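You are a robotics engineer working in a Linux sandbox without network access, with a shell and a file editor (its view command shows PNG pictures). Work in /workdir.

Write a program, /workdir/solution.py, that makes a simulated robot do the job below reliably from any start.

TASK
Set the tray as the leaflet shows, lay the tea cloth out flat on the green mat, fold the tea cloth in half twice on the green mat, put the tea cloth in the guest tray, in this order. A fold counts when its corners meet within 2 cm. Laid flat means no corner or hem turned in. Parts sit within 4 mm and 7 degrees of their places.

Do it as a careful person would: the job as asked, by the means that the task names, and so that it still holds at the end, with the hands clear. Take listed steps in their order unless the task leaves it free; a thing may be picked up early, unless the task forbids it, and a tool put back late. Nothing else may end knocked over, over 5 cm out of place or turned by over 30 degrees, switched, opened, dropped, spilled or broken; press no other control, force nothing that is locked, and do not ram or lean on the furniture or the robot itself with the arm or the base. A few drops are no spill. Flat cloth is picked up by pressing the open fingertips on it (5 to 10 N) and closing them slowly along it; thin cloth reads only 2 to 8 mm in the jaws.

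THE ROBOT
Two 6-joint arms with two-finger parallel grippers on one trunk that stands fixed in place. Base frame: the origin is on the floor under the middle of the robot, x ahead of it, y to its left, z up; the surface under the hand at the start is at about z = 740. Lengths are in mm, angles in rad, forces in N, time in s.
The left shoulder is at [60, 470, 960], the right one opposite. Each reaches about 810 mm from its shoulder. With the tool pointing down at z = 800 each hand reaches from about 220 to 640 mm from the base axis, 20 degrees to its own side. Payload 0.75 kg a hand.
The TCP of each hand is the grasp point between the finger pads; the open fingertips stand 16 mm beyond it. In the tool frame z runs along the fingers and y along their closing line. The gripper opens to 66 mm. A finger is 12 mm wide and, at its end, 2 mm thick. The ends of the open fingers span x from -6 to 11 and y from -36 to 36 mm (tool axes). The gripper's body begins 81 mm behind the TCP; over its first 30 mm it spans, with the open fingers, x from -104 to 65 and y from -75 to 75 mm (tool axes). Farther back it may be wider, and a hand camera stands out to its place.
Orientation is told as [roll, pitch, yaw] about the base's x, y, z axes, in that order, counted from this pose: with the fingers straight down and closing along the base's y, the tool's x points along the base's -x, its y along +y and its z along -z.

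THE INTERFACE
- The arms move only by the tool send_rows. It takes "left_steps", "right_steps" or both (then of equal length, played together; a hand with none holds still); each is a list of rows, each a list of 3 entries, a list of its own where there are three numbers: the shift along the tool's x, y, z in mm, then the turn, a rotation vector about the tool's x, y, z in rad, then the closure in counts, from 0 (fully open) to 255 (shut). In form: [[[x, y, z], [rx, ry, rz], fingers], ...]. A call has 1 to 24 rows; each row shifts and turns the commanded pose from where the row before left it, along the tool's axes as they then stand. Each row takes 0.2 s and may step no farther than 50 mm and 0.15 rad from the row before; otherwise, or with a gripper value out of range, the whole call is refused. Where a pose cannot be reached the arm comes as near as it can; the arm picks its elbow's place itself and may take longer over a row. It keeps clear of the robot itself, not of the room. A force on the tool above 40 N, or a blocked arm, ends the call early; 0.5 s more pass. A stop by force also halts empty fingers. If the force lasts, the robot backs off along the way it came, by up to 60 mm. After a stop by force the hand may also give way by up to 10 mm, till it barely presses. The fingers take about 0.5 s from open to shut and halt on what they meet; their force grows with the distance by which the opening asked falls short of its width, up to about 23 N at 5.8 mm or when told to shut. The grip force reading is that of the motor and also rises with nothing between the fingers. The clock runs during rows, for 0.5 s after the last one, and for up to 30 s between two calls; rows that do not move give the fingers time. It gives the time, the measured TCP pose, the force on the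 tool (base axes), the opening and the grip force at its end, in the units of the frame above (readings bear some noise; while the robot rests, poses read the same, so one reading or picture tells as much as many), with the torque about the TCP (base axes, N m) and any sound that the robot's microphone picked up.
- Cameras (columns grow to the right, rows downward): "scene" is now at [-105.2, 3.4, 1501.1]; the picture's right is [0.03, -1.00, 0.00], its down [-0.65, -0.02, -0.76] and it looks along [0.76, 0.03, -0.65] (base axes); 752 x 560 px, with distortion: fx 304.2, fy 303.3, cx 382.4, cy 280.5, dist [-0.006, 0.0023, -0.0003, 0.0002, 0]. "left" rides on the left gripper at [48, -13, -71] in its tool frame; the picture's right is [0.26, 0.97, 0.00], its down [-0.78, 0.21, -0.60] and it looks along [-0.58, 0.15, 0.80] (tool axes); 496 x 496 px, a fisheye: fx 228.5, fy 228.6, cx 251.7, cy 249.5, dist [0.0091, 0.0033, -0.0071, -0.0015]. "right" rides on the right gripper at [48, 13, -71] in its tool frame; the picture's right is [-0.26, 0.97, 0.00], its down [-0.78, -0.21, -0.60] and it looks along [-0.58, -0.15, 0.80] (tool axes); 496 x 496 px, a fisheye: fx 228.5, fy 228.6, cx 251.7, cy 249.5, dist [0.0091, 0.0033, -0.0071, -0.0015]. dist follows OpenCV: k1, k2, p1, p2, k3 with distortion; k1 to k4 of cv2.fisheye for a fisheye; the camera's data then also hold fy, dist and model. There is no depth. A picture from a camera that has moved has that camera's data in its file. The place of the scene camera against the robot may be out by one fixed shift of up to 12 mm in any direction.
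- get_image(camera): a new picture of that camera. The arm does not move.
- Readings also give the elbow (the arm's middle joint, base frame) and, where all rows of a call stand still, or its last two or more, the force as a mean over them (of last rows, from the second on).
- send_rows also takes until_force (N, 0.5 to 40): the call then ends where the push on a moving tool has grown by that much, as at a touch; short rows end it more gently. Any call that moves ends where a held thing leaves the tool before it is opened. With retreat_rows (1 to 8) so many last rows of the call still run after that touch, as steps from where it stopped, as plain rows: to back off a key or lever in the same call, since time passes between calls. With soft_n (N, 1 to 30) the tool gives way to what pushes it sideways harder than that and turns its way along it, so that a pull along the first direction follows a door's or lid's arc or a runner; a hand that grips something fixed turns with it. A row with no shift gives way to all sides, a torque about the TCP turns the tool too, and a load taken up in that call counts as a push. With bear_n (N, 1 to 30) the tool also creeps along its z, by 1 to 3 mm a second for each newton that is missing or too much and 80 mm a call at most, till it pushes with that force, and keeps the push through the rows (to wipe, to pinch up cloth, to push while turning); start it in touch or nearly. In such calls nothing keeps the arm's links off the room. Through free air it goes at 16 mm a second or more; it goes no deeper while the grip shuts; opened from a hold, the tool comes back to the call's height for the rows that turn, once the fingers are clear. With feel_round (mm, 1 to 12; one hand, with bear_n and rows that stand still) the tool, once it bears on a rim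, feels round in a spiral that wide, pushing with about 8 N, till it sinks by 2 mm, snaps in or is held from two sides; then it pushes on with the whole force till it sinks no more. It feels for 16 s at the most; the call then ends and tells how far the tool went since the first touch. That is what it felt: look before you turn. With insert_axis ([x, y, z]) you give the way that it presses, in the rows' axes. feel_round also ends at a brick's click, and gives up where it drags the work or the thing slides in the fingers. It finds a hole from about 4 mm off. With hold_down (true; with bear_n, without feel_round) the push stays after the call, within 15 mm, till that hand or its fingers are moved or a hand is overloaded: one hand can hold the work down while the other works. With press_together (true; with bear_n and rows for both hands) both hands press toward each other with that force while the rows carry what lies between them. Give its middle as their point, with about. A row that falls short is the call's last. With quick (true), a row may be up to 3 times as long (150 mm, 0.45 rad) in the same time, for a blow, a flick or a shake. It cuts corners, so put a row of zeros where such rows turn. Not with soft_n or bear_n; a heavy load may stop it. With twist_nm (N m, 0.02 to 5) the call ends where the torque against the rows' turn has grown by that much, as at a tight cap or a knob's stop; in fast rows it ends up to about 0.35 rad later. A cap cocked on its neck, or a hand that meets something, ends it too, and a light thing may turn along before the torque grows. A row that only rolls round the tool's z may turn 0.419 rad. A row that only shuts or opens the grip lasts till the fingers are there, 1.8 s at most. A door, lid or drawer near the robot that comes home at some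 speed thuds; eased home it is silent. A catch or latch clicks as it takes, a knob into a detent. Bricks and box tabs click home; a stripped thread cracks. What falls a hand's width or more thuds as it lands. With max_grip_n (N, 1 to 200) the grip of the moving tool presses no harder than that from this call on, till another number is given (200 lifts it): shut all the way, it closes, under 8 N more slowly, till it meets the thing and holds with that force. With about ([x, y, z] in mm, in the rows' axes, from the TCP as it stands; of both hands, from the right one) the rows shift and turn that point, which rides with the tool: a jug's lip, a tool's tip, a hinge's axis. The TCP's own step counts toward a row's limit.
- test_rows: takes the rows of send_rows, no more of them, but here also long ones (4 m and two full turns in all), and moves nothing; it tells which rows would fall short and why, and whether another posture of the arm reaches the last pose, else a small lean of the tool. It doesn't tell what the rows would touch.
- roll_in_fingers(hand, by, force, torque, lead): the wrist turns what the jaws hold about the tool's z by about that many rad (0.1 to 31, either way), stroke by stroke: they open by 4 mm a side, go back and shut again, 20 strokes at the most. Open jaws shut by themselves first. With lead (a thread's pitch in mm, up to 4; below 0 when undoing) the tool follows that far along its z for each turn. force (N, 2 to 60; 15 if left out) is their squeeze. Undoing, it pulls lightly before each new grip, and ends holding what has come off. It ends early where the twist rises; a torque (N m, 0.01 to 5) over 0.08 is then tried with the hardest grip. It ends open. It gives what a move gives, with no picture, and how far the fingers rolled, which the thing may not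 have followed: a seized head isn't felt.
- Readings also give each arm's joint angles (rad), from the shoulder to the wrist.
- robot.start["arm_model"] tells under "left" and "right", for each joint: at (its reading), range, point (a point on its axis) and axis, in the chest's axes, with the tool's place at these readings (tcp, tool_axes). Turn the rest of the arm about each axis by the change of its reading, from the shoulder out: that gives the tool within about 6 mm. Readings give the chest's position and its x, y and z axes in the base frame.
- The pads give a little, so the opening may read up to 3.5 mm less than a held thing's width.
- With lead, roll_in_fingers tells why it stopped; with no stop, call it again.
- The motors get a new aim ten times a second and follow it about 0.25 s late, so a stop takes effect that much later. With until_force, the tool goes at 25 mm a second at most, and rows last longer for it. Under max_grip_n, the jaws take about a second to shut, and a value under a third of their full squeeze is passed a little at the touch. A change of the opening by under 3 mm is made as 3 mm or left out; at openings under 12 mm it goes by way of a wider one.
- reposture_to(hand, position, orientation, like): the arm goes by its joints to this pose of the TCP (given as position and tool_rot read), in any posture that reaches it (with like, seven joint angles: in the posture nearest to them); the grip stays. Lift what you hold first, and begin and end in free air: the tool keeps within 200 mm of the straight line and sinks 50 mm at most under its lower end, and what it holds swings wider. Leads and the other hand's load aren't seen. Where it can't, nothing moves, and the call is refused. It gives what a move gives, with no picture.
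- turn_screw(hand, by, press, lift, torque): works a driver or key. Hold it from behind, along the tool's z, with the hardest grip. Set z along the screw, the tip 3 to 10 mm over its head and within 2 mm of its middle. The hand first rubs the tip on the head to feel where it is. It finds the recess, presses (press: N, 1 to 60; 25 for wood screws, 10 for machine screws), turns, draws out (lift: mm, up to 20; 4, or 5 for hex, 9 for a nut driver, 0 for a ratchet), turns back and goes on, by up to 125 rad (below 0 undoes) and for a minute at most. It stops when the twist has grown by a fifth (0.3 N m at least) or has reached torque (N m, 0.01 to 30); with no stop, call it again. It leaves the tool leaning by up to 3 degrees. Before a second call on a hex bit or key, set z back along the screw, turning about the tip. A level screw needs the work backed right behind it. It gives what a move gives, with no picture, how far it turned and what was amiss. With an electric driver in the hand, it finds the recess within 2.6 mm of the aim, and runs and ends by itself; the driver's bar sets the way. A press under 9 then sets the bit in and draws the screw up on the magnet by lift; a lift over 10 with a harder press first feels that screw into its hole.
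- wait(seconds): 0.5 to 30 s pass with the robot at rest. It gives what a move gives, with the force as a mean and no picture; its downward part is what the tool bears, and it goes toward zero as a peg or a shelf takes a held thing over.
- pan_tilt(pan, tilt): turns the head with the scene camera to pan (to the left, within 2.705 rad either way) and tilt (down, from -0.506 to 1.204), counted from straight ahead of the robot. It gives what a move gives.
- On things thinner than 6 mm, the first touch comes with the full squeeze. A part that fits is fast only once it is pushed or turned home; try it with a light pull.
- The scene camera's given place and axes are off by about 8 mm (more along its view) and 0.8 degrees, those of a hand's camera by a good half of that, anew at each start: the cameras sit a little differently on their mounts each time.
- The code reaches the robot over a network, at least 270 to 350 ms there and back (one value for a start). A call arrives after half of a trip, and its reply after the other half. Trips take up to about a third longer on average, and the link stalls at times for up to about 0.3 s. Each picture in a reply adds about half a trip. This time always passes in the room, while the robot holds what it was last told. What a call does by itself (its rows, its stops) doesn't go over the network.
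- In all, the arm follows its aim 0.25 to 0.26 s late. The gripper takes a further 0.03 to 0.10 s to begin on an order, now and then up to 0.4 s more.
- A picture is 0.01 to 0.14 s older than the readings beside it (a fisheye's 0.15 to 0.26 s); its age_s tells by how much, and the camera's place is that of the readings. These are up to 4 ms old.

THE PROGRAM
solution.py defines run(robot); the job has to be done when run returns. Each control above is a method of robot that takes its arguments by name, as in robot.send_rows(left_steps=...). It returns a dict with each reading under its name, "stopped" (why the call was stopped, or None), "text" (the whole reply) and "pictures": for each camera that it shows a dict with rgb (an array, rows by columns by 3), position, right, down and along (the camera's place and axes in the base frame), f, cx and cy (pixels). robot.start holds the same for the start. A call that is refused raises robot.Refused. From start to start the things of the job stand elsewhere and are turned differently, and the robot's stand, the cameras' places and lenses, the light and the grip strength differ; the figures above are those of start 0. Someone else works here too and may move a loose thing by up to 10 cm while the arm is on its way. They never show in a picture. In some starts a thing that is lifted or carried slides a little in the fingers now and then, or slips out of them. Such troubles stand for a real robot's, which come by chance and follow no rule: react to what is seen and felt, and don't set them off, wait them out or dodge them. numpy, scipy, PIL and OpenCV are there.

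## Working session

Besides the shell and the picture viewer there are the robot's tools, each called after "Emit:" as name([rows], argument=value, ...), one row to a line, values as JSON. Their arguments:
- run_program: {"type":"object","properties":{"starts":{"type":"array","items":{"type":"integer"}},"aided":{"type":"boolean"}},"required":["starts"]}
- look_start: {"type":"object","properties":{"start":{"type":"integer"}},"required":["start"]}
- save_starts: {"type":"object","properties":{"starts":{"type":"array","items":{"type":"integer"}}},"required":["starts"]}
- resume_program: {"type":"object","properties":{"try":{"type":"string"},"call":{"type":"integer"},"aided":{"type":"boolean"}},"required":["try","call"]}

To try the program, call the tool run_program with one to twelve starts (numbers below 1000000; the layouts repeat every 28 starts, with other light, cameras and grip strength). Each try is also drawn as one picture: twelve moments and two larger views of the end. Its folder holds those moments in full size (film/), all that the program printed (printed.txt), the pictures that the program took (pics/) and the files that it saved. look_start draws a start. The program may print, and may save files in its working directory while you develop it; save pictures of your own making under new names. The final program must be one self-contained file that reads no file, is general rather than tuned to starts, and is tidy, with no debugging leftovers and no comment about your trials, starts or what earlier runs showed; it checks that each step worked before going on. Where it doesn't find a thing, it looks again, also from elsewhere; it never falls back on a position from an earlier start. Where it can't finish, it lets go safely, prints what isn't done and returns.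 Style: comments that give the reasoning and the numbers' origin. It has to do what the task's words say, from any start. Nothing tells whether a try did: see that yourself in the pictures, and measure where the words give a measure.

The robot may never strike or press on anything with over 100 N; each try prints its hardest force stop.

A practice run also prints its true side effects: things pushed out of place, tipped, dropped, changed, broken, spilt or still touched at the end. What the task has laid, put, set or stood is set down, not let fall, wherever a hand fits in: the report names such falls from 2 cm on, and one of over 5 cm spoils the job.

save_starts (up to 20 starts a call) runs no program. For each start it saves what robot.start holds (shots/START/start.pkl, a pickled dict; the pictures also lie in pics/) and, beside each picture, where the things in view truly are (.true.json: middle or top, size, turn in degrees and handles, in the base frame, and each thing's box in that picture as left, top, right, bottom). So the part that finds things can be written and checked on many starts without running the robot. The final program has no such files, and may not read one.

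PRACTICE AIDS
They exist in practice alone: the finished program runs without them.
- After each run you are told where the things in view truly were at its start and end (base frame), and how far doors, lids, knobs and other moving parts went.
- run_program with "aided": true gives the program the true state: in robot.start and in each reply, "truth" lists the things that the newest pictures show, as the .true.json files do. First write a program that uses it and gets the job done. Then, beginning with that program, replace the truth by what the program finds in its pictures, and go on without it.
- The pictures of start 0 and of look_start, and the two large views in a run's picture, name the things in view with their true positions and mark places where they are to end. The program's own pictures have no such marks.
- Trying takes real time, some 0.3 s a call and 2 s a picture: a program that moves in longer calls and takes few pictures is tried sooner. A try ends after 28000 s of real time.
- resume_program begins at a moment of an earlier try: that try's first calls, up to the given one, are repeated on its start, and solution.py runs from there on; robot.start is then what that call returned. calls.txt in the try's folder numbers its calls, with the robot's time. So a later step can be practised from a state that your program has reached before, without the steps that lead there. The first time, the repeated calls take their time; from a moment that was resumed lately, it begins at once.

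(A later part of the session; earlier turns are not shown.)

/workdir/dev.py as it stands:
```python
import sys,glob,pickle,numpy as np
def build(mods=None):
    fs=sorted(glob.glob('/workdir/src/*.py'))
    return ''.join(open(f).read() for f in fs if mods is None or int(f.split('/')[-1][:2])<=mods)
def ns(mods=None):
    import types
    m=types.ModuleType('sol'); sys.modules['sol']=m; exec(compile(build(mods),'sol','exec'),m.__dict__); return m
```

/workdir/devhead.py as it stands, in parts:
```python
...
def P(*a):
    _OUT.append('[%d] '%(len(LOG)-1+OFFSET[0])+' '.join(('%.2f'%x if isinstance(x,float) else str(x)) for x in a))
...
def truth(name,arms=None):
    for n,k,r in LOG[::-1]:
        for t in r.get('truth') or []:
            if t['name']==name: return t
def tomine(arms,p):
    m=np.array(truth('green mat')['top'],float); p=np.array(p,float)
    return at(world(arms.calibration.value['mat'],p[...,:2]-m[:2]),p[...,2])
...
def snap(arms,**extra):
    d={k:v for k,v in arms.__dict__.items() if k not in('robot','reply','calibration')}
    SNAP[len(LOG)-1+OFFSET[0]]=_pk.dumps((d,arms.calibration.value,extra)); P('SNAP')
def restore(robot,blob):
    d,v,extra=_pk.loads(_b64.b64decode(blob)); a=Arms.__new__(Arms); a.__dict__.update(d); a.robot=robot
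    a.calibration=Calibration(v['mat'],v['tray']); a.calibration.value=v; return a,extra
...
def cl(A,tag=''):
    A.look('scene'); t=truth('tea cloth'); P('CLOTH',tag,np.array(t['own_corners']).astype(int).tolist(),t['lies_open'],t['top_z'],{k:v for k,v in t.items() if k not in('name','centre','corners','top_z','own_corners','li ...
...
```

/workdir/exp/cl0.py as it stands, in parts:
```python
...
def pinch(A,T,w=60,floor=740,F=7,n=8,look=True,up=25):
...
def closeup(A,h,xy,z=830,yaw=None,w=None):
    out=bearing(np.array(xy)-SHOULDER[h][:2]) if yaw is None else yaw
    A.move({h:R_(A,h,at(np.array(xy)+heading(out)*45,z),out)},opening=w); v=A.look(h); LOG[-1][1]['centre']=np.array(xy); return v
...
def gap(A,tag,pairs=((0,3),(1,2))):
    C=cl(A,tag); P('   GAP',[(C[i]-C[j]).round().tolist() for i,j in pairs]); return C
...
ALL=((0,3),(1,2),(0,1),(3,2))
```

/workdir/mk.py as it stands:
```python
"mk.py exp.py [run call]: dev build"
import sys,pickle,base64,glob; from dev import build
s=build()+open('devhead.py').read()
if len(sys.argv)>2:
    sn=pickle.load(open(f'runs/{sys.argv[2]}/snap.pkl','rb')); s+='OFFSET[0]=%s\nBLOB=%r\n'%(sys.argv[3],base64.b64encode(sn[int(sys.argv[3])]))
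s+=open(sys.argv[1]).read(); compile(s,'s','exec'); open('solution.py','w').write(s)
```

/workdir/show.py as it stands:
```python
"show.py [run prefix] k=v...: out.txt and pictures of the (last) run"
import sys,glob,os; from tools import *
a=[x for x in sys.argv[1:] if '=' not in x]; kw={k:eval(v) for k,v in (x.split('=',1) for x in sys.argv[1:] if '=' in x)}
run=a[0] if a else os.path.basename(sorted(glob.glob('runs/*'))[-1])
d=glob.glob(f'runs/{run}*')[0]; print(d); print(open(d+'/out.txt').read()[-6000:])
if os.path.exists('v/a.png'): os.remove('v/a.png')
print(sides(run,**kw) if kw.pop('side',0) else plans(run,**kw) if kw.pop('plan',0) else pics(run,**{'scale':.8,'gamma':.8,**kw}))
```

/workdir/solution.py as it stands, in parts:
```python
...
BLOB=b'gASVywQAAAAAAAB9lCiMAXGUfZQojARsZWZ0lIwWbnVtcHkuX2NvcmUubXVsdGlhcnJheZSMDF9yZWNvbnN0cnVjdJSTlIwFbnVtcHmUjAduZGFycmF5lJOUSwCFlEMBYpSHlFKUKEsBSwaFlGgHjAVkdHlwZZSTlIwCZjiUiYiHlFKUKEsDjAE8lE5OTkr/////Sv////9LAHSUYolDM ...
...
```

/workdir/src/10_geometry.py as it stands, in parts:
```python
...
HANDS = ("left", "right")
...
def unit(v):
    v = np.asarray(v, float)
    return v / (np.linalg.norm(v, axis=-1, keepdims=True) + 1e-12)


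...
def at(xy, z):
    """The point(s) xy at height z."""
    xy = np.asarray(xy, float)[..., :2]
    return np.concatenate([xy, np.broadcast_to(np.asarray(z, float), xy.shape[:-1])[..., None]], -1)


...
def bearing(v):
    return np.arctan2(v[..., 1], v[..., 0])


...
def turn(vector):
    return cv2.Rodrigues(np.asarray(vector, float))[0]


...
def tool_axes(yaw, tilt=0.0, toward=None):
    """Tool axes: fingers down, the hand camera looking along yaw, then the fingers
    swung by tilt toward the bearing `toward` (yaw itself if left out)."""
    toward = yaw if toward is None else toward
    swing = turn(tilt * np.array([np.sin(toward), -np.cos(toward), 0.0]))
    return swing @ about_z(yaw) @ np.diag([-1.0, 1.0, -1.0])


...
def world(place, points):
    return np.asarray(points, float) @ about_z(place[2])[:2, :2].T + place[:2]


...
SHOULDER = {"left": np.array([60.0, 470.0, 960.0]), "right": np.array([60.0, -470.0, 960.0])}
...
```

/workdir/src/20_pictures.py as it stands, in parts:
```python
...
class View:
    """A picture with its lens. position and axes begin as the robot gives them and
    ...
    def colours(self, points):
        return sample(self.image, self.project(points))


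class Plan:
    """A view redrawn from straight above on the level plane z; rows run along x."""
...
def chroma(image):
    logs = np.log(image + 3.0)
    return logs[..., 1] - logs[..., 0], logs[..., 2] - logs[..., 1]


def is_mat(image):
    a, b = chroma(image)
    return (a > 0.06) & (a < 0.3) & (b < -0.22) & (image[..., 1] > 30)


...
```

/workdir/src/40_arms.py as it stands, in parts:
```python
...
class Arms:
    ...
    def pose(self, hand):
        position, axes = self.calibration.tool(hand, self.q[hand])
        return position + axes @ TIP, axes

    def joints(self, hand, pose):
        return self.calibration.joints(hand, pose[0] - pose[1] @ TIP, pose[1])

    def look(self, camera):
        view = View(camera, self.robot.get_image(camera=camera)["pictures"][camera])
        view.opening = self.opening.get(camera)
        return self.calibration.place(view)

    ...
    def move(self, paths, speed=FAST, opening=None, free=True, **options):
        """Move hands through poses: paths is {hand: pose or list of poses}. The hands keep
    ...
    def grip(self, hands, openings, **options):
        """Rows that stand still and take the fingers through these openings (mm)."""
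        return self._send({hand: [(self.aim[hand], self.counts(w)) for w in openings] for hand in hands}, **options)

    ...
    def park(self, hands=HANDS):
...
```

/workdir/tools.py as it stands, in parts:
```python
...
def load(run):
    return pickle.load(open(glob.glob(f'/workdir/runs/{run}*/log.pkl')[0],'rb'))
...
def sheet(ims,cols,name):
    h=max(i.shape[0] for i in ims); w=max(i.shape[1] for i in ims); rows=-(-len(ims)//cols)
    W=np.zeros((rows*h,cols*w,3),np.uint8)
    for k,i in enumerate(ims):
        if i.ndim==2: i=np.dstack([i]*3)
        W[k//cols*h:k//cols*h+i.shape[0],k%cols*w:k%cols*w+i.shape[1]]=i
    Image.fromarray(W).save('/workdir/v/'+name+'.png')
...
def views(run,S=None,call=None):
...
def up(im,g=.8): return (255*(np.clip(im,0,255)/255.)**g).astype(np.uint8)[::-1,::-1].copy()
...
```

```bash
cd /workdir && python3 show.py cols=4 scale=.8 first=5 | cut -c1-200
```

```text
runs/028_start14
[144] CLOTH  [[433, 82, 743], [434, -215, 741], [428, -228, 741], [438, 72, 748]] 0.52 757.00 {}
[147]  press right [0.6 0.6 0.5] [-1.7 -1.3  4.8]
[147]  press left [ 1.4 -1.3  1.5] [-0.5  2.2  1.7]
[148]  press right [0.9 1.1 0.4] [-1.4 -1.6  5.8]
[148]  press left [ 1.8 -1.6  1.4] [-1.3  2.1  3.5]
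[149]  press right [0.9 1.  0.3] [-1.1 -2.1  8.4]
[149]  press left [ 2.2 -1.9  1.1] [-1.8  4.8  6.9]
[151]  shut right err [2.2 2.9 0.4] [ 0.3 -0.6  0.1] F [-0.2 -0.3  8.8] w 9.00 25.80 288.70
[151]  shut left err [ 3.8 -4.1  1.3] [-0.6 -0.8 -0.4] F [-0.2  3.   5.4] w 6.80 9.40 288.70
[152]  up right err [-0.7  0.1 -4.8] [-0.2  0.   0.1] F [ 1.9  3.8 -2. ] w 8.50 26.20 290.50
[152]  up left err [ 0.2  3.5 -6.3] [ 1.2  0.3 -0.2] F [ 1.1 -1.7 -1.1] w 3.40 26.30 290.50
[152] {'right': True, 'left': True}
[153] CLOTH pinched [[427, 61, 743], [429, -196, 741], [427, -205, 741], [435, 47, 747]] 0.45 775.00 {}
[153]    GAP [[-8.0, 14.0, -4.0], [2.0, 9.0, 0.0], [-3.0, 257.0, 2.0], [7.0, 252.0, 6.0]]
[155] SNAP
[157] CLOTH hanging [[442, -27, 786], [439, -41, 785], [438, -44, 784], [445, -26, 802]] 0.08 937.00 {}
[157]    GAP [[-3.0, -1.0, -16.0], [1.0, 3.0, 1.0], [3.0, 14.0, 1.0], [7.0, 18.0, 18.0]]
[159] SNAP
[159] Traceback (most recent call last):
  File "solution.py", line 715, in go
    try: f(Rec(robot))
         ~^^^^^^^^^^^^
  File "solution.py", line 812, in run
    A.move(path((0,890),(-50,840),(-110,780),(-140,760)),14); gap(A,'laid',ALL); snap(A)
    ~~~~~~^^^^^^^^^^^^^^^^^^^^^^^^^^^^^^^^^^^^^^^^^^^^^^^^^^
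  File "solution.py", line 569, in move
    for q in self._track(hand, path, shares):
             ~~~~~~~~~~~^^^^^^^^^^^^^^^^^^^^
  File "solution.py", line 539, in _track
    raise Trouble("the %s hand can't reach %s" % (hand, poses[-1][0].round()))
<run_path>.Trouble: the left hand can't reach [ 312. -206.  760.]

[159] real 112.38

[10, 11, 12, 14, 15, 16]
```

View /workdir/v/a.png

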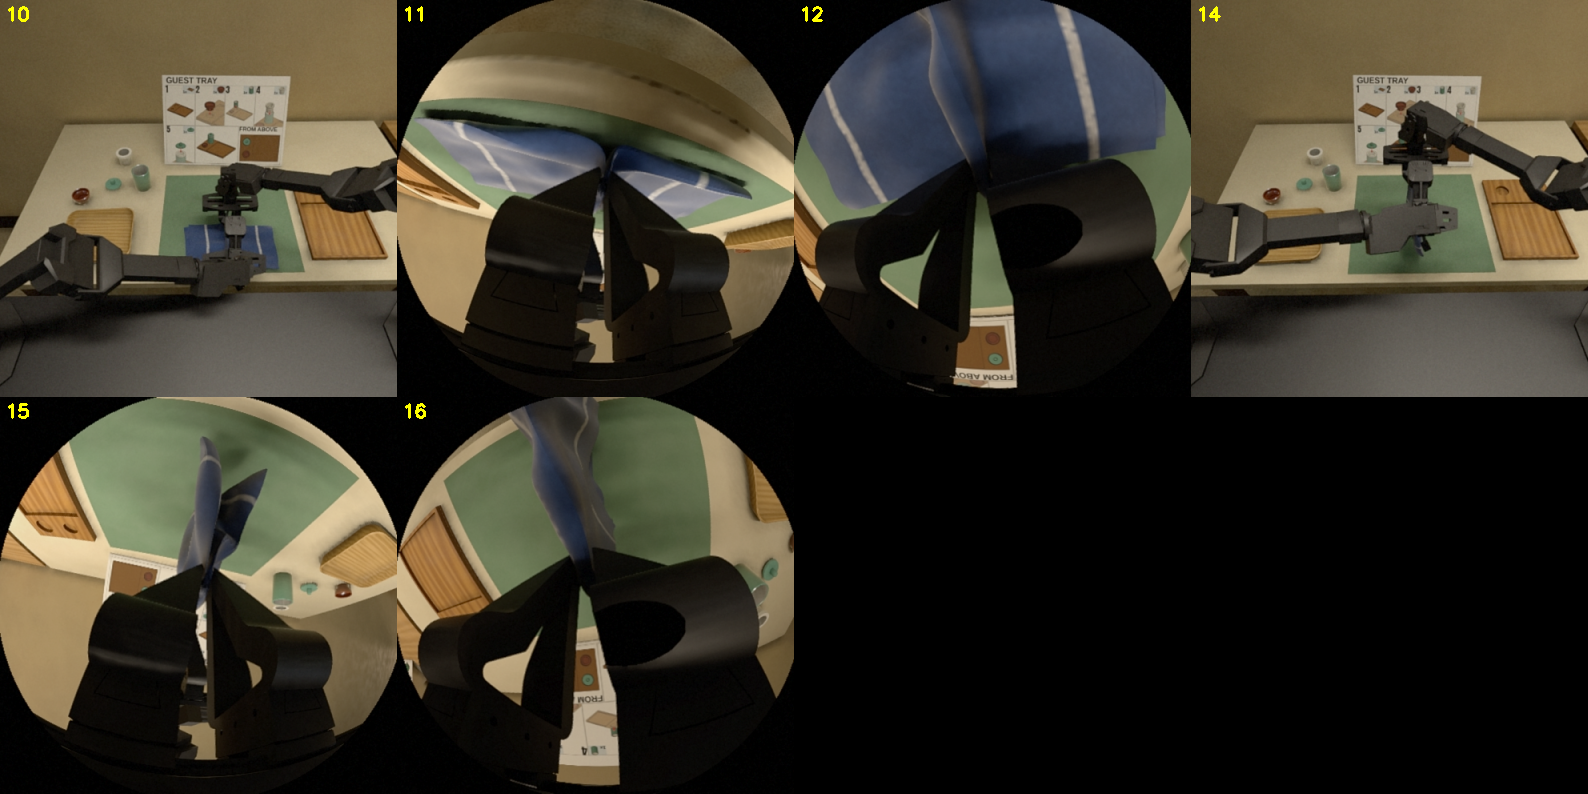

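```bash
cd /workdir && cat > exp/e22.py <<'E'
@harness
def run(robot):
    A,_=restore(robot,BLOB); m=A.calibration.value['mat']
    p0={h:A.pose(h) for h in HANDS}
    def path(*ps): return {h:[([p0[h][0][0],y,z],p0[h][1]) for y,z in ps] for h in HANDS}
    def fix(P_): return {h:[(np.array(p,float),R) for p,R in v] for h,v in P_.items()}
    A.move(fix(path((40,915),(20,890),(-30,840),(-90,780),(-120,760))),14); gap(A,'laid',ALL); snap(A)
    A.grip(HANDS,[32]); gap(A,'opened',ALL)
    A.move({h:(A.pose(h)[0]-A.pose(h)[1][:,2]*70,A.pose(h)[1]) for h in HANDS},12); [A.look(h) for h in HANDS]; A.park(['left']); A.park(['right']); C=gap(A,'free',ALL); P(truth('tea cloth')); snap(A)
    closeup(A,'right',[370,-50],z=880,yaw=0.); A.park(['right'])
E
cat exp/cl0.py exp/e22.py > exp/cur.py; python3 mk.py exp/cur.py 028_start14 159
```

```text
(no output)
```

Emit:
resume_program(try="028_start14", call=159, aided=true)

```text
start 14: the program ran to its end; ended at 298 s after 0 calls; force stops 0; side effects: gt cloth is still touched; picture: runs/029_start14/film.png
truly, at the start (base frame, mm): drip bowl middle [545.0, 394.0, 755.0], turned 175.0 degrees; tea mug middle [604.0, 204.0, 777.0], turned -75.0 degrees; tea infuser middle [726.0, 281.0, 764.0], turned 142.0 degrees; mug lid middle [609.0, 306.0, 754.0], turned -152.0 degrees; tea cloth middle [392.0, 307.0, 760.0], its own corners [[312.0, 383.0, 750.0], [327.0, 214.0, 749.0], [462.0, 222.0, 745.0], [467.0, 399.0, 745.0]], 32% lying open; green mat top [465.0, -70.0, 740.0], turned -90.0 degrees; tray top [413.0, -400.0, 746.0], turned -90.0 degrees; bamboo basket middle [394.0, 307.0, 755.0], turned -87.0 degrees
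truly, at the end (base frame, mm): drip bowl middle [545.0, 394.0, 755.0], turned 175.0 degrees; tea mug middle [604.0, 204.0, 777.0], turned -75.0 degrees; tea infuser middle [726.0, 281.0, 764.0], turned 142.0 degrees; mug lid middle [609.0, 306.0, 754.0], turned -152.0 degrees; tea cloth middle [374.0, -48.0, 859.0], its own corners [[442.0, -30.0, 785.0], [439.0, -44.0, 785.0], [437.0, -48.0, 784.0], [445.0, -29.0, 802.0]], 8% lying open; tray top [413.0, -400.0, 746.0], turned -90.0 degrees; guest tray leaflet middle [794.0, -75.0, 873.0], turned -93.0 degrees; guest tray middle [460.0, -400.0, 748.0], turned 180.0 degrees; bamboo basket middle [393.0, 307.0, 755.0], turned -87.0 degrees
y", line 569, in move
    for q in self._track(hand, path, shares):
             ~~~~~~~~~~~^^^^^^^^^^^^^^^^^^^^
  File "solution.py", line 539, in _track
    raise Trouble("the %s hand can't reach %s" % (hand, poses[-1][0].round()))
<run_path>.Trouble: the left hand can't reach [ 315. -120.  760.]
```

```bash
cd /workdir && python3 show.py cols=3 scale=1 first=0 | cut -c1-400
```

```text
runs/029_start14
[159] Traceback (most recent call last):
  File "solution.py", line 715, in go
    try: f(Rec(robot))
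         ~^^^^^^^^^^^^
  File "solution.py", line 808, in run
    A.move(fix(path((40,915),(20,890),(-30,840),(-90,780),(-120,760))),14); gap(A,'laid',ALL); snap(A)
    ~~~~~~^^^^^^^^^^^^^^^^^^^^^^^^^^^^^^^^^^^^^^^^^^^^^^^^^^^^^^^^^^^^^^^^
  File "solution.py", line 569, in move
    for q in self._track(hand, path, shares):
             ~~~~~~~~~~~^^^^^^^^^^^^^^^^^^^^
  File "solution.py", line 539, in _track
    raise Trouble("the %s hand can't reach %s" % (hand, poses[-1][0].round()))
<run_path>.Trouble: the left hand can't reach [ 315. -120.  760.]

[159] real 0.02
Traceback (most recent call last):
  File "/workdir/show.py", line 7, in <module>
    print(sides(run,**kw) if kw.pop('side',0) else plans(run,**kw) if kw.pop('plan',0) else pics(run,**{'scale':.8,'gamma':.8,**kw}))
                                                                                            ~~~~^^^^^^^^^^^^^^^^^^^^^^^^^^^^^^^^^^^^
  File "/workdir/tools.py", line 37, in pics
    sheet(ims,cols,name); return idx
    ~~~~~^^^^^^^^^^^^^^^
  File "/workdir/tools.py", line 23, in sheet
    h=max(i.shape[0] for i in ims); w=max(i.shape[1] for i in ims); rows=-(-len(ims)//cols)
ValueError: max() iterable argument is empty
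```

View /workdir/v/a.png

```text
The path /workdir/v/a.png does not exist. Please provide a valid path.
```

```bash
cd /workdir && cat >> exp/cl0.py <<'E'
def swung(A,h,p,R):
    p=np.array(p,float); out=bearing(p-SHOULDER[h])
    for tilt in np.arange(0,1.2,.03):
        pose=p,turn(tilt*np.array([np.sin(out),-np.cos(out),0]))@R; q=A.joints(h,pose)
        if q is not None and q[2]>.56: return pose
E
sed -i 's/def fix(P_): return {h:\[(np.array(p,float),R) for/def fix(P_): return {h:[swung(A,h,p,R) for/' exp/e22.py
cat exp/cl0.py exp/e22.py > exp/cur.py; python3 mk.py exp/cur.py 028_start14 159
```

```text
(no output)
```

Emit:
resume_program(try="028_start14", call=159, aided=true)

```text
start 14: the program ran to its end; ended at 336 s after 15 calls; force stops 0; side effects: none; picture: runs/030_start14/film.png
truly, at the start (base frame, mm): drip bowl middle [545.0, 394.0, 755.0], turned 175.0 degrees; tea mug middle [604.0, 204.0, 777.0], turned -75.0 degrees; tea infuser middle [726.0, 281.0, 764.0], turned 142.0 degrees; mug lid middle [609.0, 306.0, 754.0], turned -152.0 degrees; tea cloth middle [392.0, 307.0, 760.0], its own corners [[312.0, 383.0, 750.0], [327.0, 214.0, 749.0], [462.0, 222.0, 745.0], [467.0, 399.0, 745.0]], 32% lying open; green mat top [465.0, -70.0, 740.0], turned -90.0 degrees; tray top [413.0, -400.0, 746.0], turned -90.0 degrees; bamboo basket middle [394.0, 307.0, 755.0], turned -87.0 degrees
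truly, at the end (base frame, mm): drip bowl middle [545.0, 394.0, 755.0], turned 175.0 degrees; tea mug middle [604.0, 204.0, 777.0], turned -75.0 degrees; tea infuser middle [726.0, 281.0, 764.0], turned 142.0 degrees; mug lid middle [609.0, 306.0, 754.0], turned -152.0 degrees; tea cloth middle [371.0, -71.0, 745.0], its own corners [[435.0, 13.0, 746.0], [432.0, 5.0, 741.0], [443.0, -5.0, 744.0], [440.0, -2.0, 749.0]], 27% lying open; green mat top [465.0, -70.0, 740.0], turned -90.0 degrees; tray top [413.0, -400.0, 746.0], turned -90.0 degrees; guest tray middle [460.0, -400.0, 748.0], turned 180.0 degrees; bamboo basket middle [393.0, 307.0, 755.0], turned -87.0 degrees
```

```bash
cd /workdir && python3 show.py cols=3 scale=1 first=0 | cut -c1-400
```

```text
runs/030_start14
[162] CLOTH laid [[435, 13, 746], [432, 5, 741], [443, -5, 744], [440, -2, 749]] 0.24 781.00 {}
[162]    GAP [[-5.0, 15.0, -3.0], [-11.0, 10.0, -3.0], [3.0, 8.0, 5.0], [-3.0, 3.0, 5.0]]
[162] SNAP
[164] CLOTH opened [[435, 13, 746], [432, 5, 741], [443, -5, 744], [440, -2, 749]] 0.26 768.00 {}
[164]    GAP [[-5.0, 15.0, -3.0], [-11.0, 10.0, -3.0], [3.0, 8.0, 5.0], [-3.0, 3.0, 5.0]]
[171] CLOTH free [[435, 13, 746], [432, 5, 741], [443, -5, 744], [440, -2, 749]] 0.27 768.00 {}
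[171]    GAP [[-5.0, 15.0, -3.0], [-11.0, 10.0, -3.0], [3.0, 8.0, 5.0], [-3.0, 3.0, 5.0]]
[171] {'name': 'tea cloth', 'centre': [371.0, -71.0, 745.0], 'corners': [[293.0, -6.0, 741.0], [303.0, -141.0, 756.0], [451.0, -143.0, 757.0], [435.0, 13.0, 746.0]], 'top_z': 768.0, 'own_corners': [[435.0, 13.0, 746.0], [432.0, 5.0, 741.0], [443.0, -5.0, 744.0], [440.0, -2.0, 749.0]], 'lies_open': 0.27}
[171] SNAP
[174] real 93.13

[3, 5, 7, 8, 12, 14]
```

View /workdir/v/a.png

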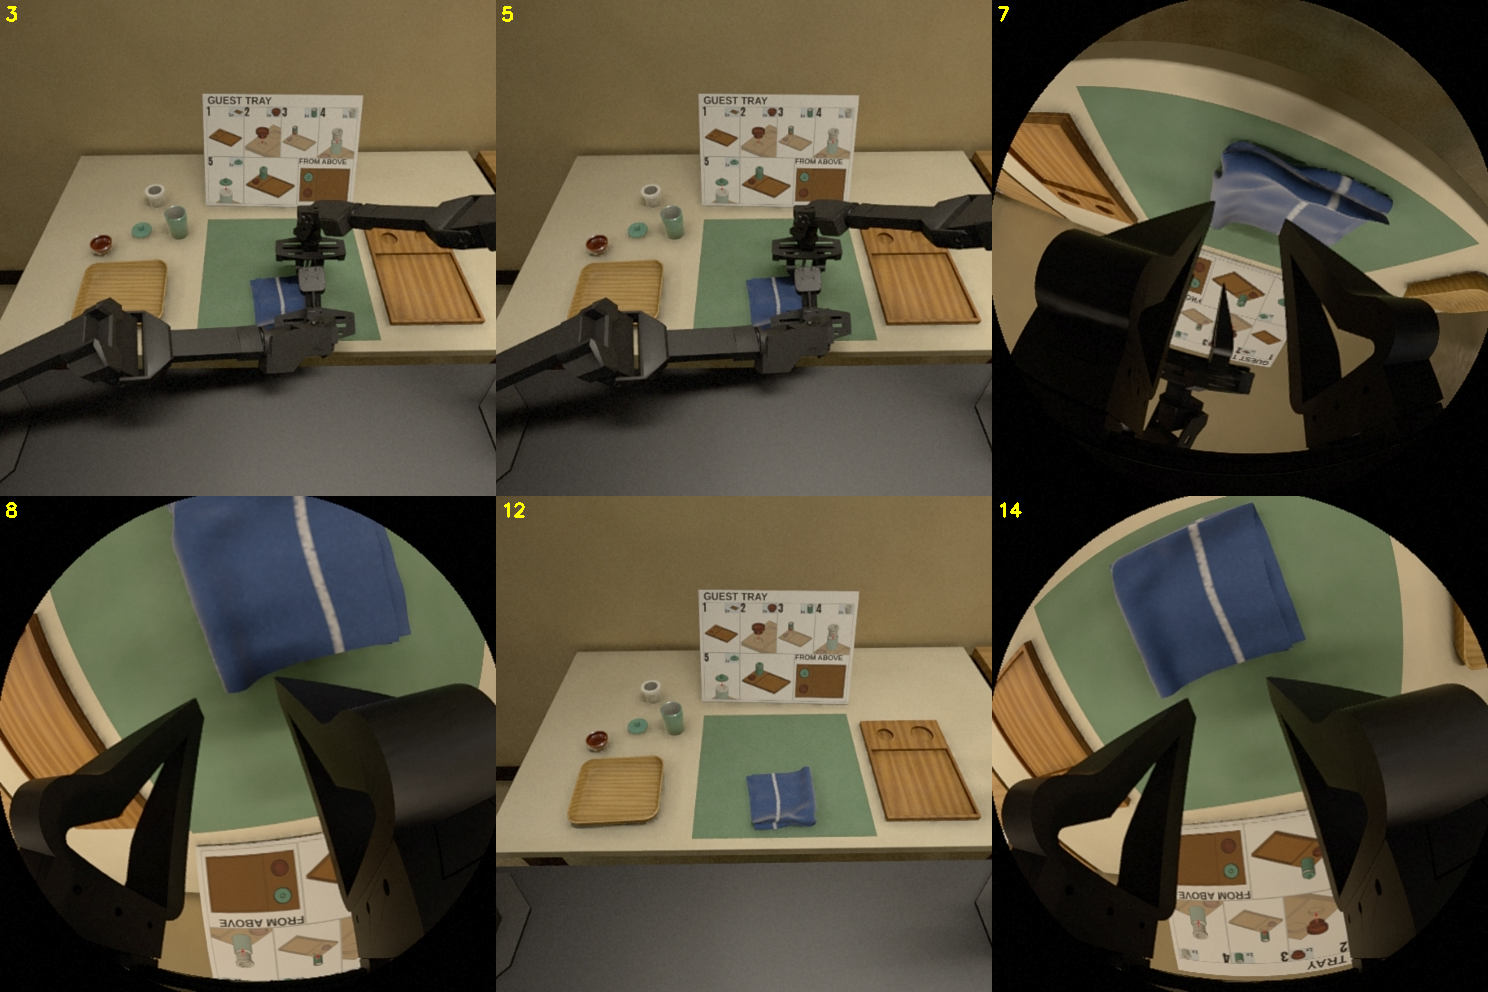

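```bash
cd /workdir && cat > exp/e23.py <<'E'
@harness
def run(robot):
    A,_=restore(robot,BLOB); m=A.calibration.value['mat']; t=A.calibration.value['tray']; h='right'
    cl(A); K=tomine(A,truth('tea cloth')['corners'])[:,:2]; P(K,t)
    e=(K[1]+K[2])/2; n=unit(K[2]-K[1]); u=np.array([-n[1],n[0]])
    P(pinch(A,{h:(e+u*18,bearing(n))},w=62,up=15,look=True,floor=742)); gap(A,'pinched',ALL); snap(A)
    p,R=A.pose(h); goal=world(t,[-47,0]); R1=tool_axes(0.)
    A.move({h:(at([goal[0],t[1]+150],800),R1)},12); gap(A,'before rim',ALL); A.look(h)
    A.move({h:(at([goal[0],t[1]+20],800),R1)},12); gap(A,'on rim',ALL)
    A.move({h:[(at([goal[0],t[1]-40],785),R1),(at([goal[0],t[1]-62],762),R1)]},12); gap(A,'laid',ALL)
    A.grip([h],[32]); A.move({h:(at(A.pose(h)[0],880),R1)},12); A.look(h); A.park([h]); gap(A,'free',ALL); P(truth('tea cloth')); snap(A)
E
cat exp/cl0.py exp/e23.py > exp/cur.py; python3 mk.py exp/cur.py 030_start14 171
```

```text
(no output)
```

Emit:
resume_program(try="030_start14", call=171, aided=true)

```text
start 14: the program ran to its end; ended at 363 s after 22 calls; force stops 0; side effects: none; picture: runs/031_start14/film.png
truly, at the start (base frame, mm): drip bowl middle [545.0, 394.0, 755.0], turned 175.0 degrees; tea mug middle [604.0, 204.0, 777.0], turned -75.0 degrees; tea infuser middle [726.0, 281.0, 764.0], turned 142.0 degrees; mug lid middle [609.0, 306.0, 754.0], turned -152.0 degrees; tea cloth middle [392.0, 307.0, 760.0], its own corners [[312.0, 383.0, 750.0], [327.0, 214.0, 749.0], [462.0, 222.0, 745.0], [467.0, 399.0, 745.0]], 32% lying open; green mat top [465.0, -70.0, 740.0], turned -90.0 degrees; tray top [413.0, -400.0, 746.0], turned -90.0 degrees; bamboo basket middle [394.0, 307.0, 755.0], turned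 -87.0 degrees
truly, at the end (base frame, mm): drip bowl middle [545.0, 394.0, 755.0], turned 175.0 degrees; tea mug middle [604.0, 204.0, 777.0], turned -75.0 degrees; tea infuser middle [726.0, 281.0, 764.0], turned 142.0 degrees; mug lid middle [609.0, 306.0, 754.0], turned -152.0 degrees; tea cloth middle [411.0, -429.0, 754.0], its own corners [[476.0, -354.0, 754.0], [472.0, -355.0, 749.0], [482.0, -352.0, 750.0], [479.0, -369.0, 755.0]], 25% lying open; green mat top [465.0, -70.0, 740.0], turned -90.0 degrees; tray top [413.0, -400.0, 746.0], turned -90.0 degrees; guest tray middle [460.0, -400.0, 748.0], turned 180.0 degrees; bamboo basket middle [393.0, 307.0, 755.0], turned -87.0 degrees
```

```bash
cd /workdir && python3 show.py cols=3 scale=1 first=3 | cut -c1-400
```

```text
runs/031_start14
[172] CLOTH  [[435, 13, 746], [432, 5, 741], [443, -5, 744], [440, -2, 749]] 0.27 768.00 {}
[172] [[ 291.5   -5.7]
 [ 301.9 -140.7]
 [ 449.9 -142.3]
 [ 433.5   13.7]] [ 459.3 -398.8    0. ]
[174]  press right [ 0.4 -1.9  0.8] [-1.6 -1.2  3.8]
[175]  press right [ 0.6 -1.7  0.5] [-0.9 -0.6  6.2]
[178]  shut right err [0.6 1.4 0.7] [ 0.3 -0.4  0.4] F [-0.6  0.6  7.8] w 8.80 22.50 338.70
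[180]  up right err [ 1.8 -2.2 -0.1] [-0.  -0.3  0.4] F [ 1.4  2.  -1.9] w 7.30 19.10 340.90
[180] {'right': True}
[181] CLOTH pinched [[429, -13, 747], [427, -15, 741], [438, -23, 744], [432, -27, 749]] 0.21 790.00 {}
[181]    GAP [[-3.0, 14.0, -2.0], [-11.0, 8.0, -3.0], [2.0, 2.0, 6.0], [-6.0, -4.0, 5.0]]
[181] SNAP
[183] CLOTH before rim [[471, -161, 744], [467, -162, 743], [477, -163, 743], [474, -176, 746]] 0.18 832.00 {}
[183]    GAP [[-3.0, 15.0, -2.0], [-10.0, 1.0, 0.0], [4.0, 1.0, 1.0], [-3.0, -13.0, 3.0]]
[186] CLOTH on rim [[475, -290, 761], [470, -290, 759], [481, -289, 760], [477, -305, 761]] 0.20 835.00 {}
[186]    GAP [[-2.0, 15.0, 0.0], [-11.0, -1.0, -1.0], [5.0, 0.0, 2.0], [-4.0, -16.0, 1.0]]
[188] CLOTH laid [[475, -355, 755], [471, -356, 749], [482, -353, 750], [478, -370, 755]] 0.22 794.00 {}
[188]    GAP [[-3.0, 15.0, 0.0], [-11.0, -3.0, -1.0], [4.0, 1.0, 6.0], [-4.0, -17.0, 5.0]]
[193] CLOTH free [[476, -354, 754], [472, -355, 749], [482, -352, 750], [479, -369, 755]] 0.25 784.00 {}
[193]    GAP [[-3.0, 15.0, -1.0], [-10.0, -3.0, -1.0], [4.0, 1.0, 5.0], [-3.0, -17.0, 5.0]]
[193] {'name': 'tea cloth', 'centre': [411.0, -429.0, 754.0], 'corners': [[332.0, -361.0, 747.0], [356.0, -503.0, 759.0], [490.0, -496.0, 762.0], [482.0, -352.0, 750.0]], 'top_z': 784.0, 'own_corners': [[476.0, -354.0, 754.0], [472.0, -355.0, 749.0], [482.0, -352.0, 750.0], [479.0, -369.0, 755.0]], 'lies_open': 0.25}
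[193] SNAP
[193] real 138.04

[5, 8, 10, 12, 13, 15, 17, 20, 22]
```

View /workdir/v/a.png

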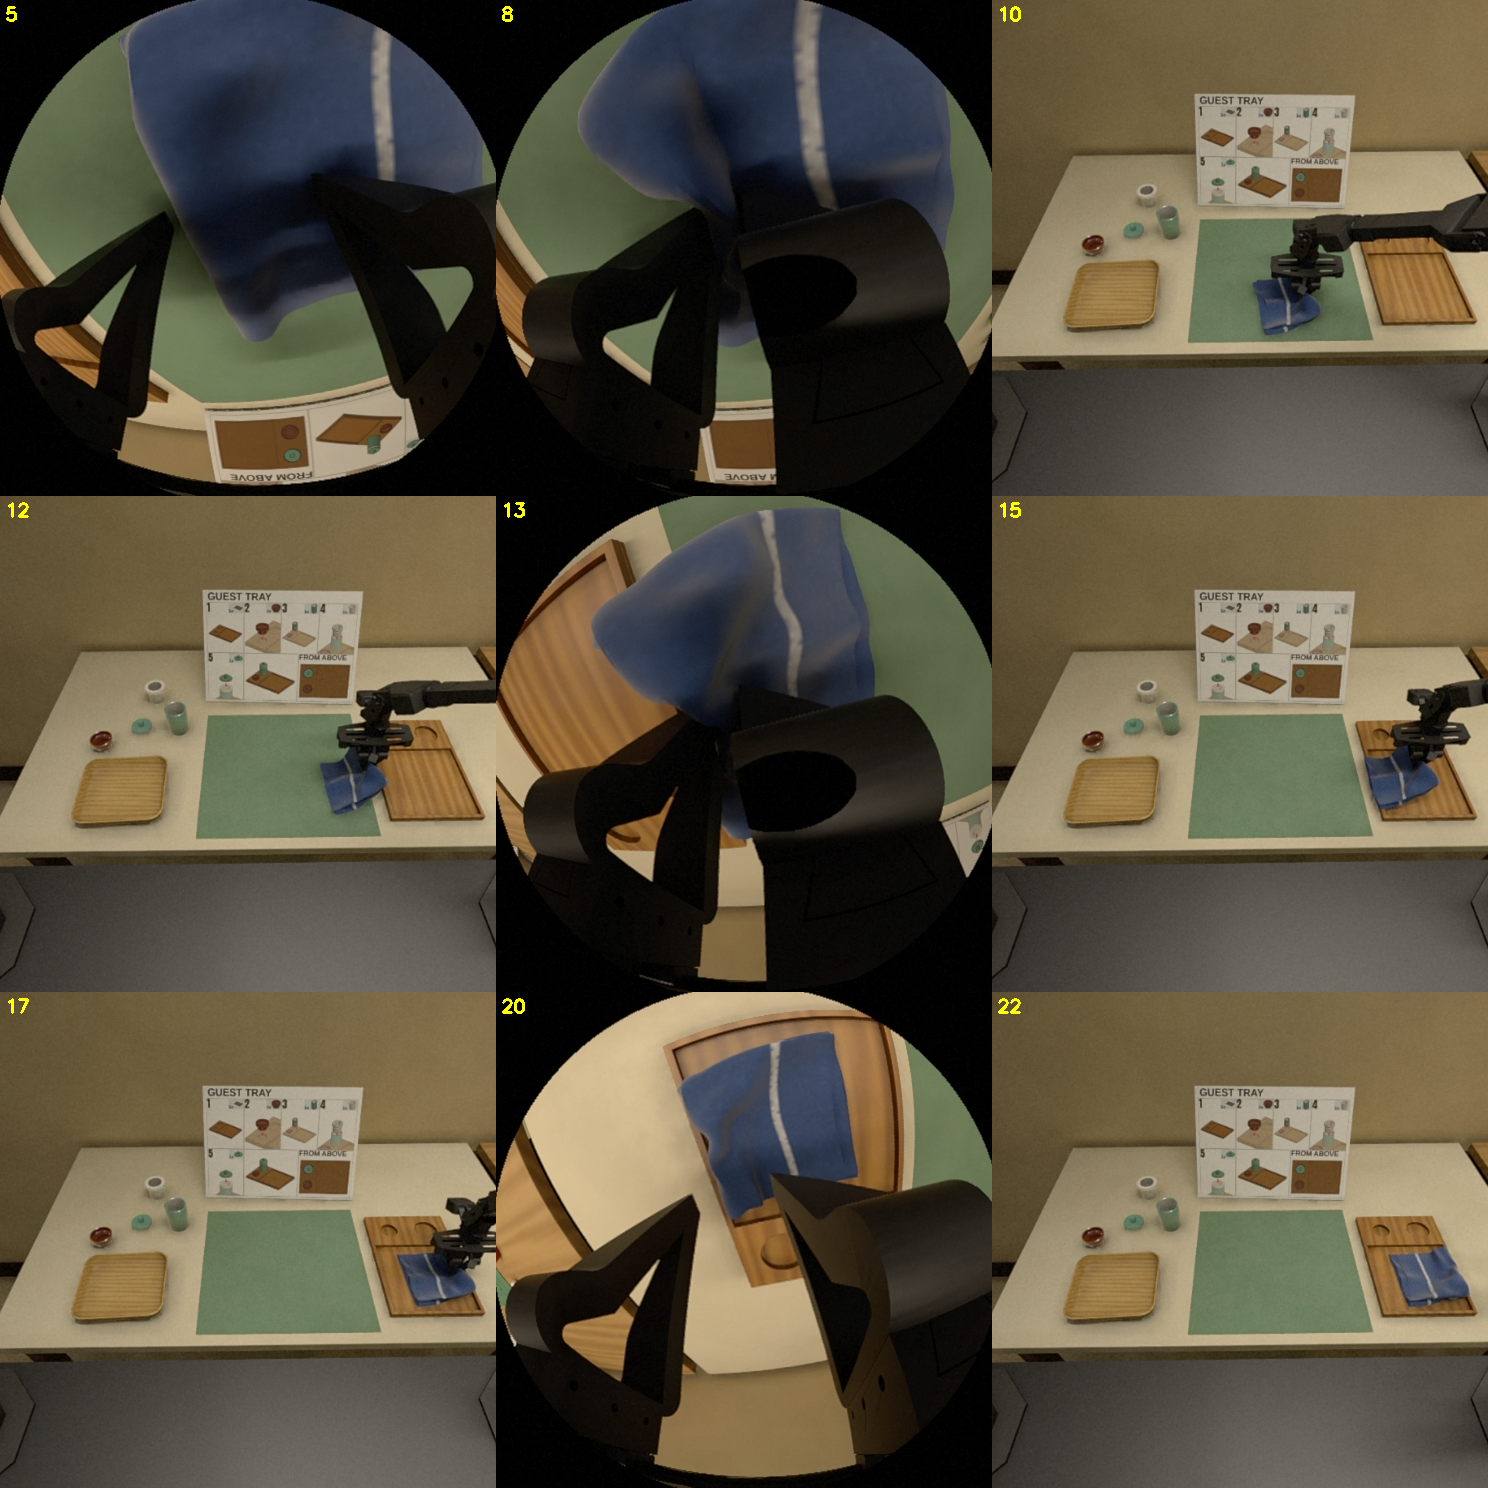

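```bash
cd /workdir
cat > t2.py <<'E'
from tools import *
import dev; S=dev.ns()
ims=[]
for s in (0,2,7,8,10,18,23,27):
    st=pickle.load(open(f'shots/{s}/start.pkl','rb')); v=S.View('scene',st['pictures']['scene'])
    T=json.load(open(glob.glob(f'shots/{s}/pics/*scene.true.json')[0])); T=T if isinstance(T,list) else T['things']
    t={x['name']:x for x in T}
    if 'tea cloth' not in t: continue
    c=t['tea cloth']['centre']
    p=S.Plan(v,c,(300,300),755,.8); ims.append(up(p.image,.7))
sheet(ims,4,'a')
E
python3 t2.py
```

```text
(no output)
```

View /workdir/v/a.png

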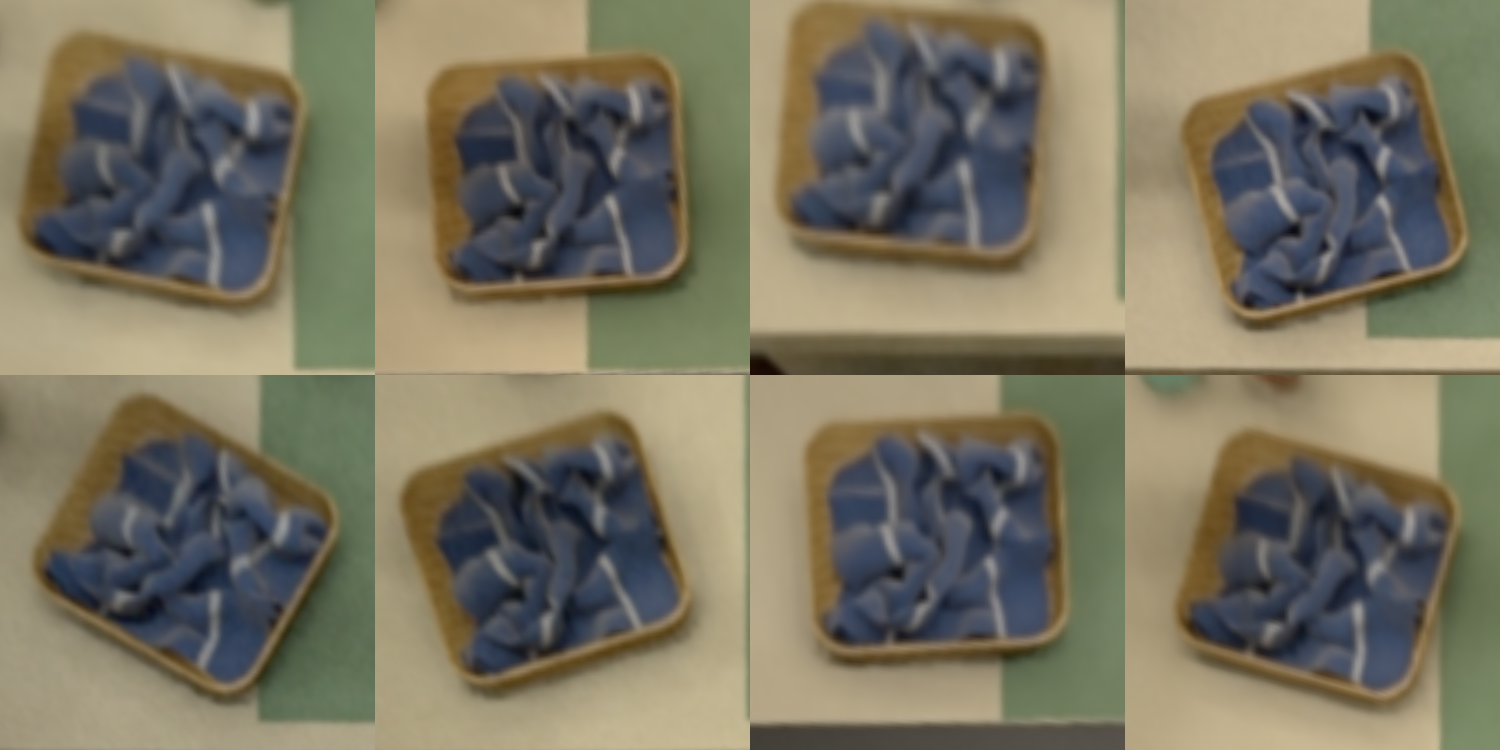

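```bash
cd /workdir && cat > t3.py <<'E'
from tools import *
np.set_printoptions(precision=2,suppress=True,linewidth=200)
for run in ('020_start14','020_start20','020_start3','024','026'):
    try: V,c,S=views(run)
    except Exception as e: print(run,e); continue
    rows={}
    for i,v in V.items():
        g=S.world(c.value['mat'],np.random.uniform(-170,170,(3000,2))); col=v.colours(S.at(g,740)); m=S.is_mat(col)
        if m.sum()<200: continue
        a,b=S.chroma(col[m]); rows.setdefault(v.name,[]).append((np.median(a),np.median(b),np.median(col[m][:,1])))
    for n,r in rows.items(): r=np.array(r); print(run,n,len(r),'a',r[:,0].min().round(2),r[:,0].max().round(2),'b',r[:,1].min().round(2),r[:,1].max().round(2),'G',r[:,2].min().round(),r[:,2].max().round())
E
python3 t3.py; ls runs/020_start3 runs/005_start1
```

```text
020_start14 max() iterable argument is empty
020_start20 max() iterable argument is empty
020_start3 max() iterable argument is empty
024 scene 5 a 0.17 0.18 b -0.36 -0.35 G 97.0 104.0
024 left 1 a 0.14 0.14 b -0.34 -0.34 G 136.0 136.0
024 right 1 a 0.13 0.13 b -0.4 -0.4 G 97.0 97.0
026 scene 6 a 0.17 0.18 b -0.36 -0.35 G 99.0 104.0
026 left 3 a 0.14 0.15 b -0.34 -0.34 G 125.0 139.0
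026 right 3 a 0.13 0.14 b -0.4 -0.4 G 92.0 100.0
runs/005_start1:
calls.txt
film
film.png
log.pkl
pics
printed.txt
solution.py

runs/020_start3:
calls.txt
film
film.png
log.pkl
out.txt
pics
printed.txt
snap.pkl
solution.py
```

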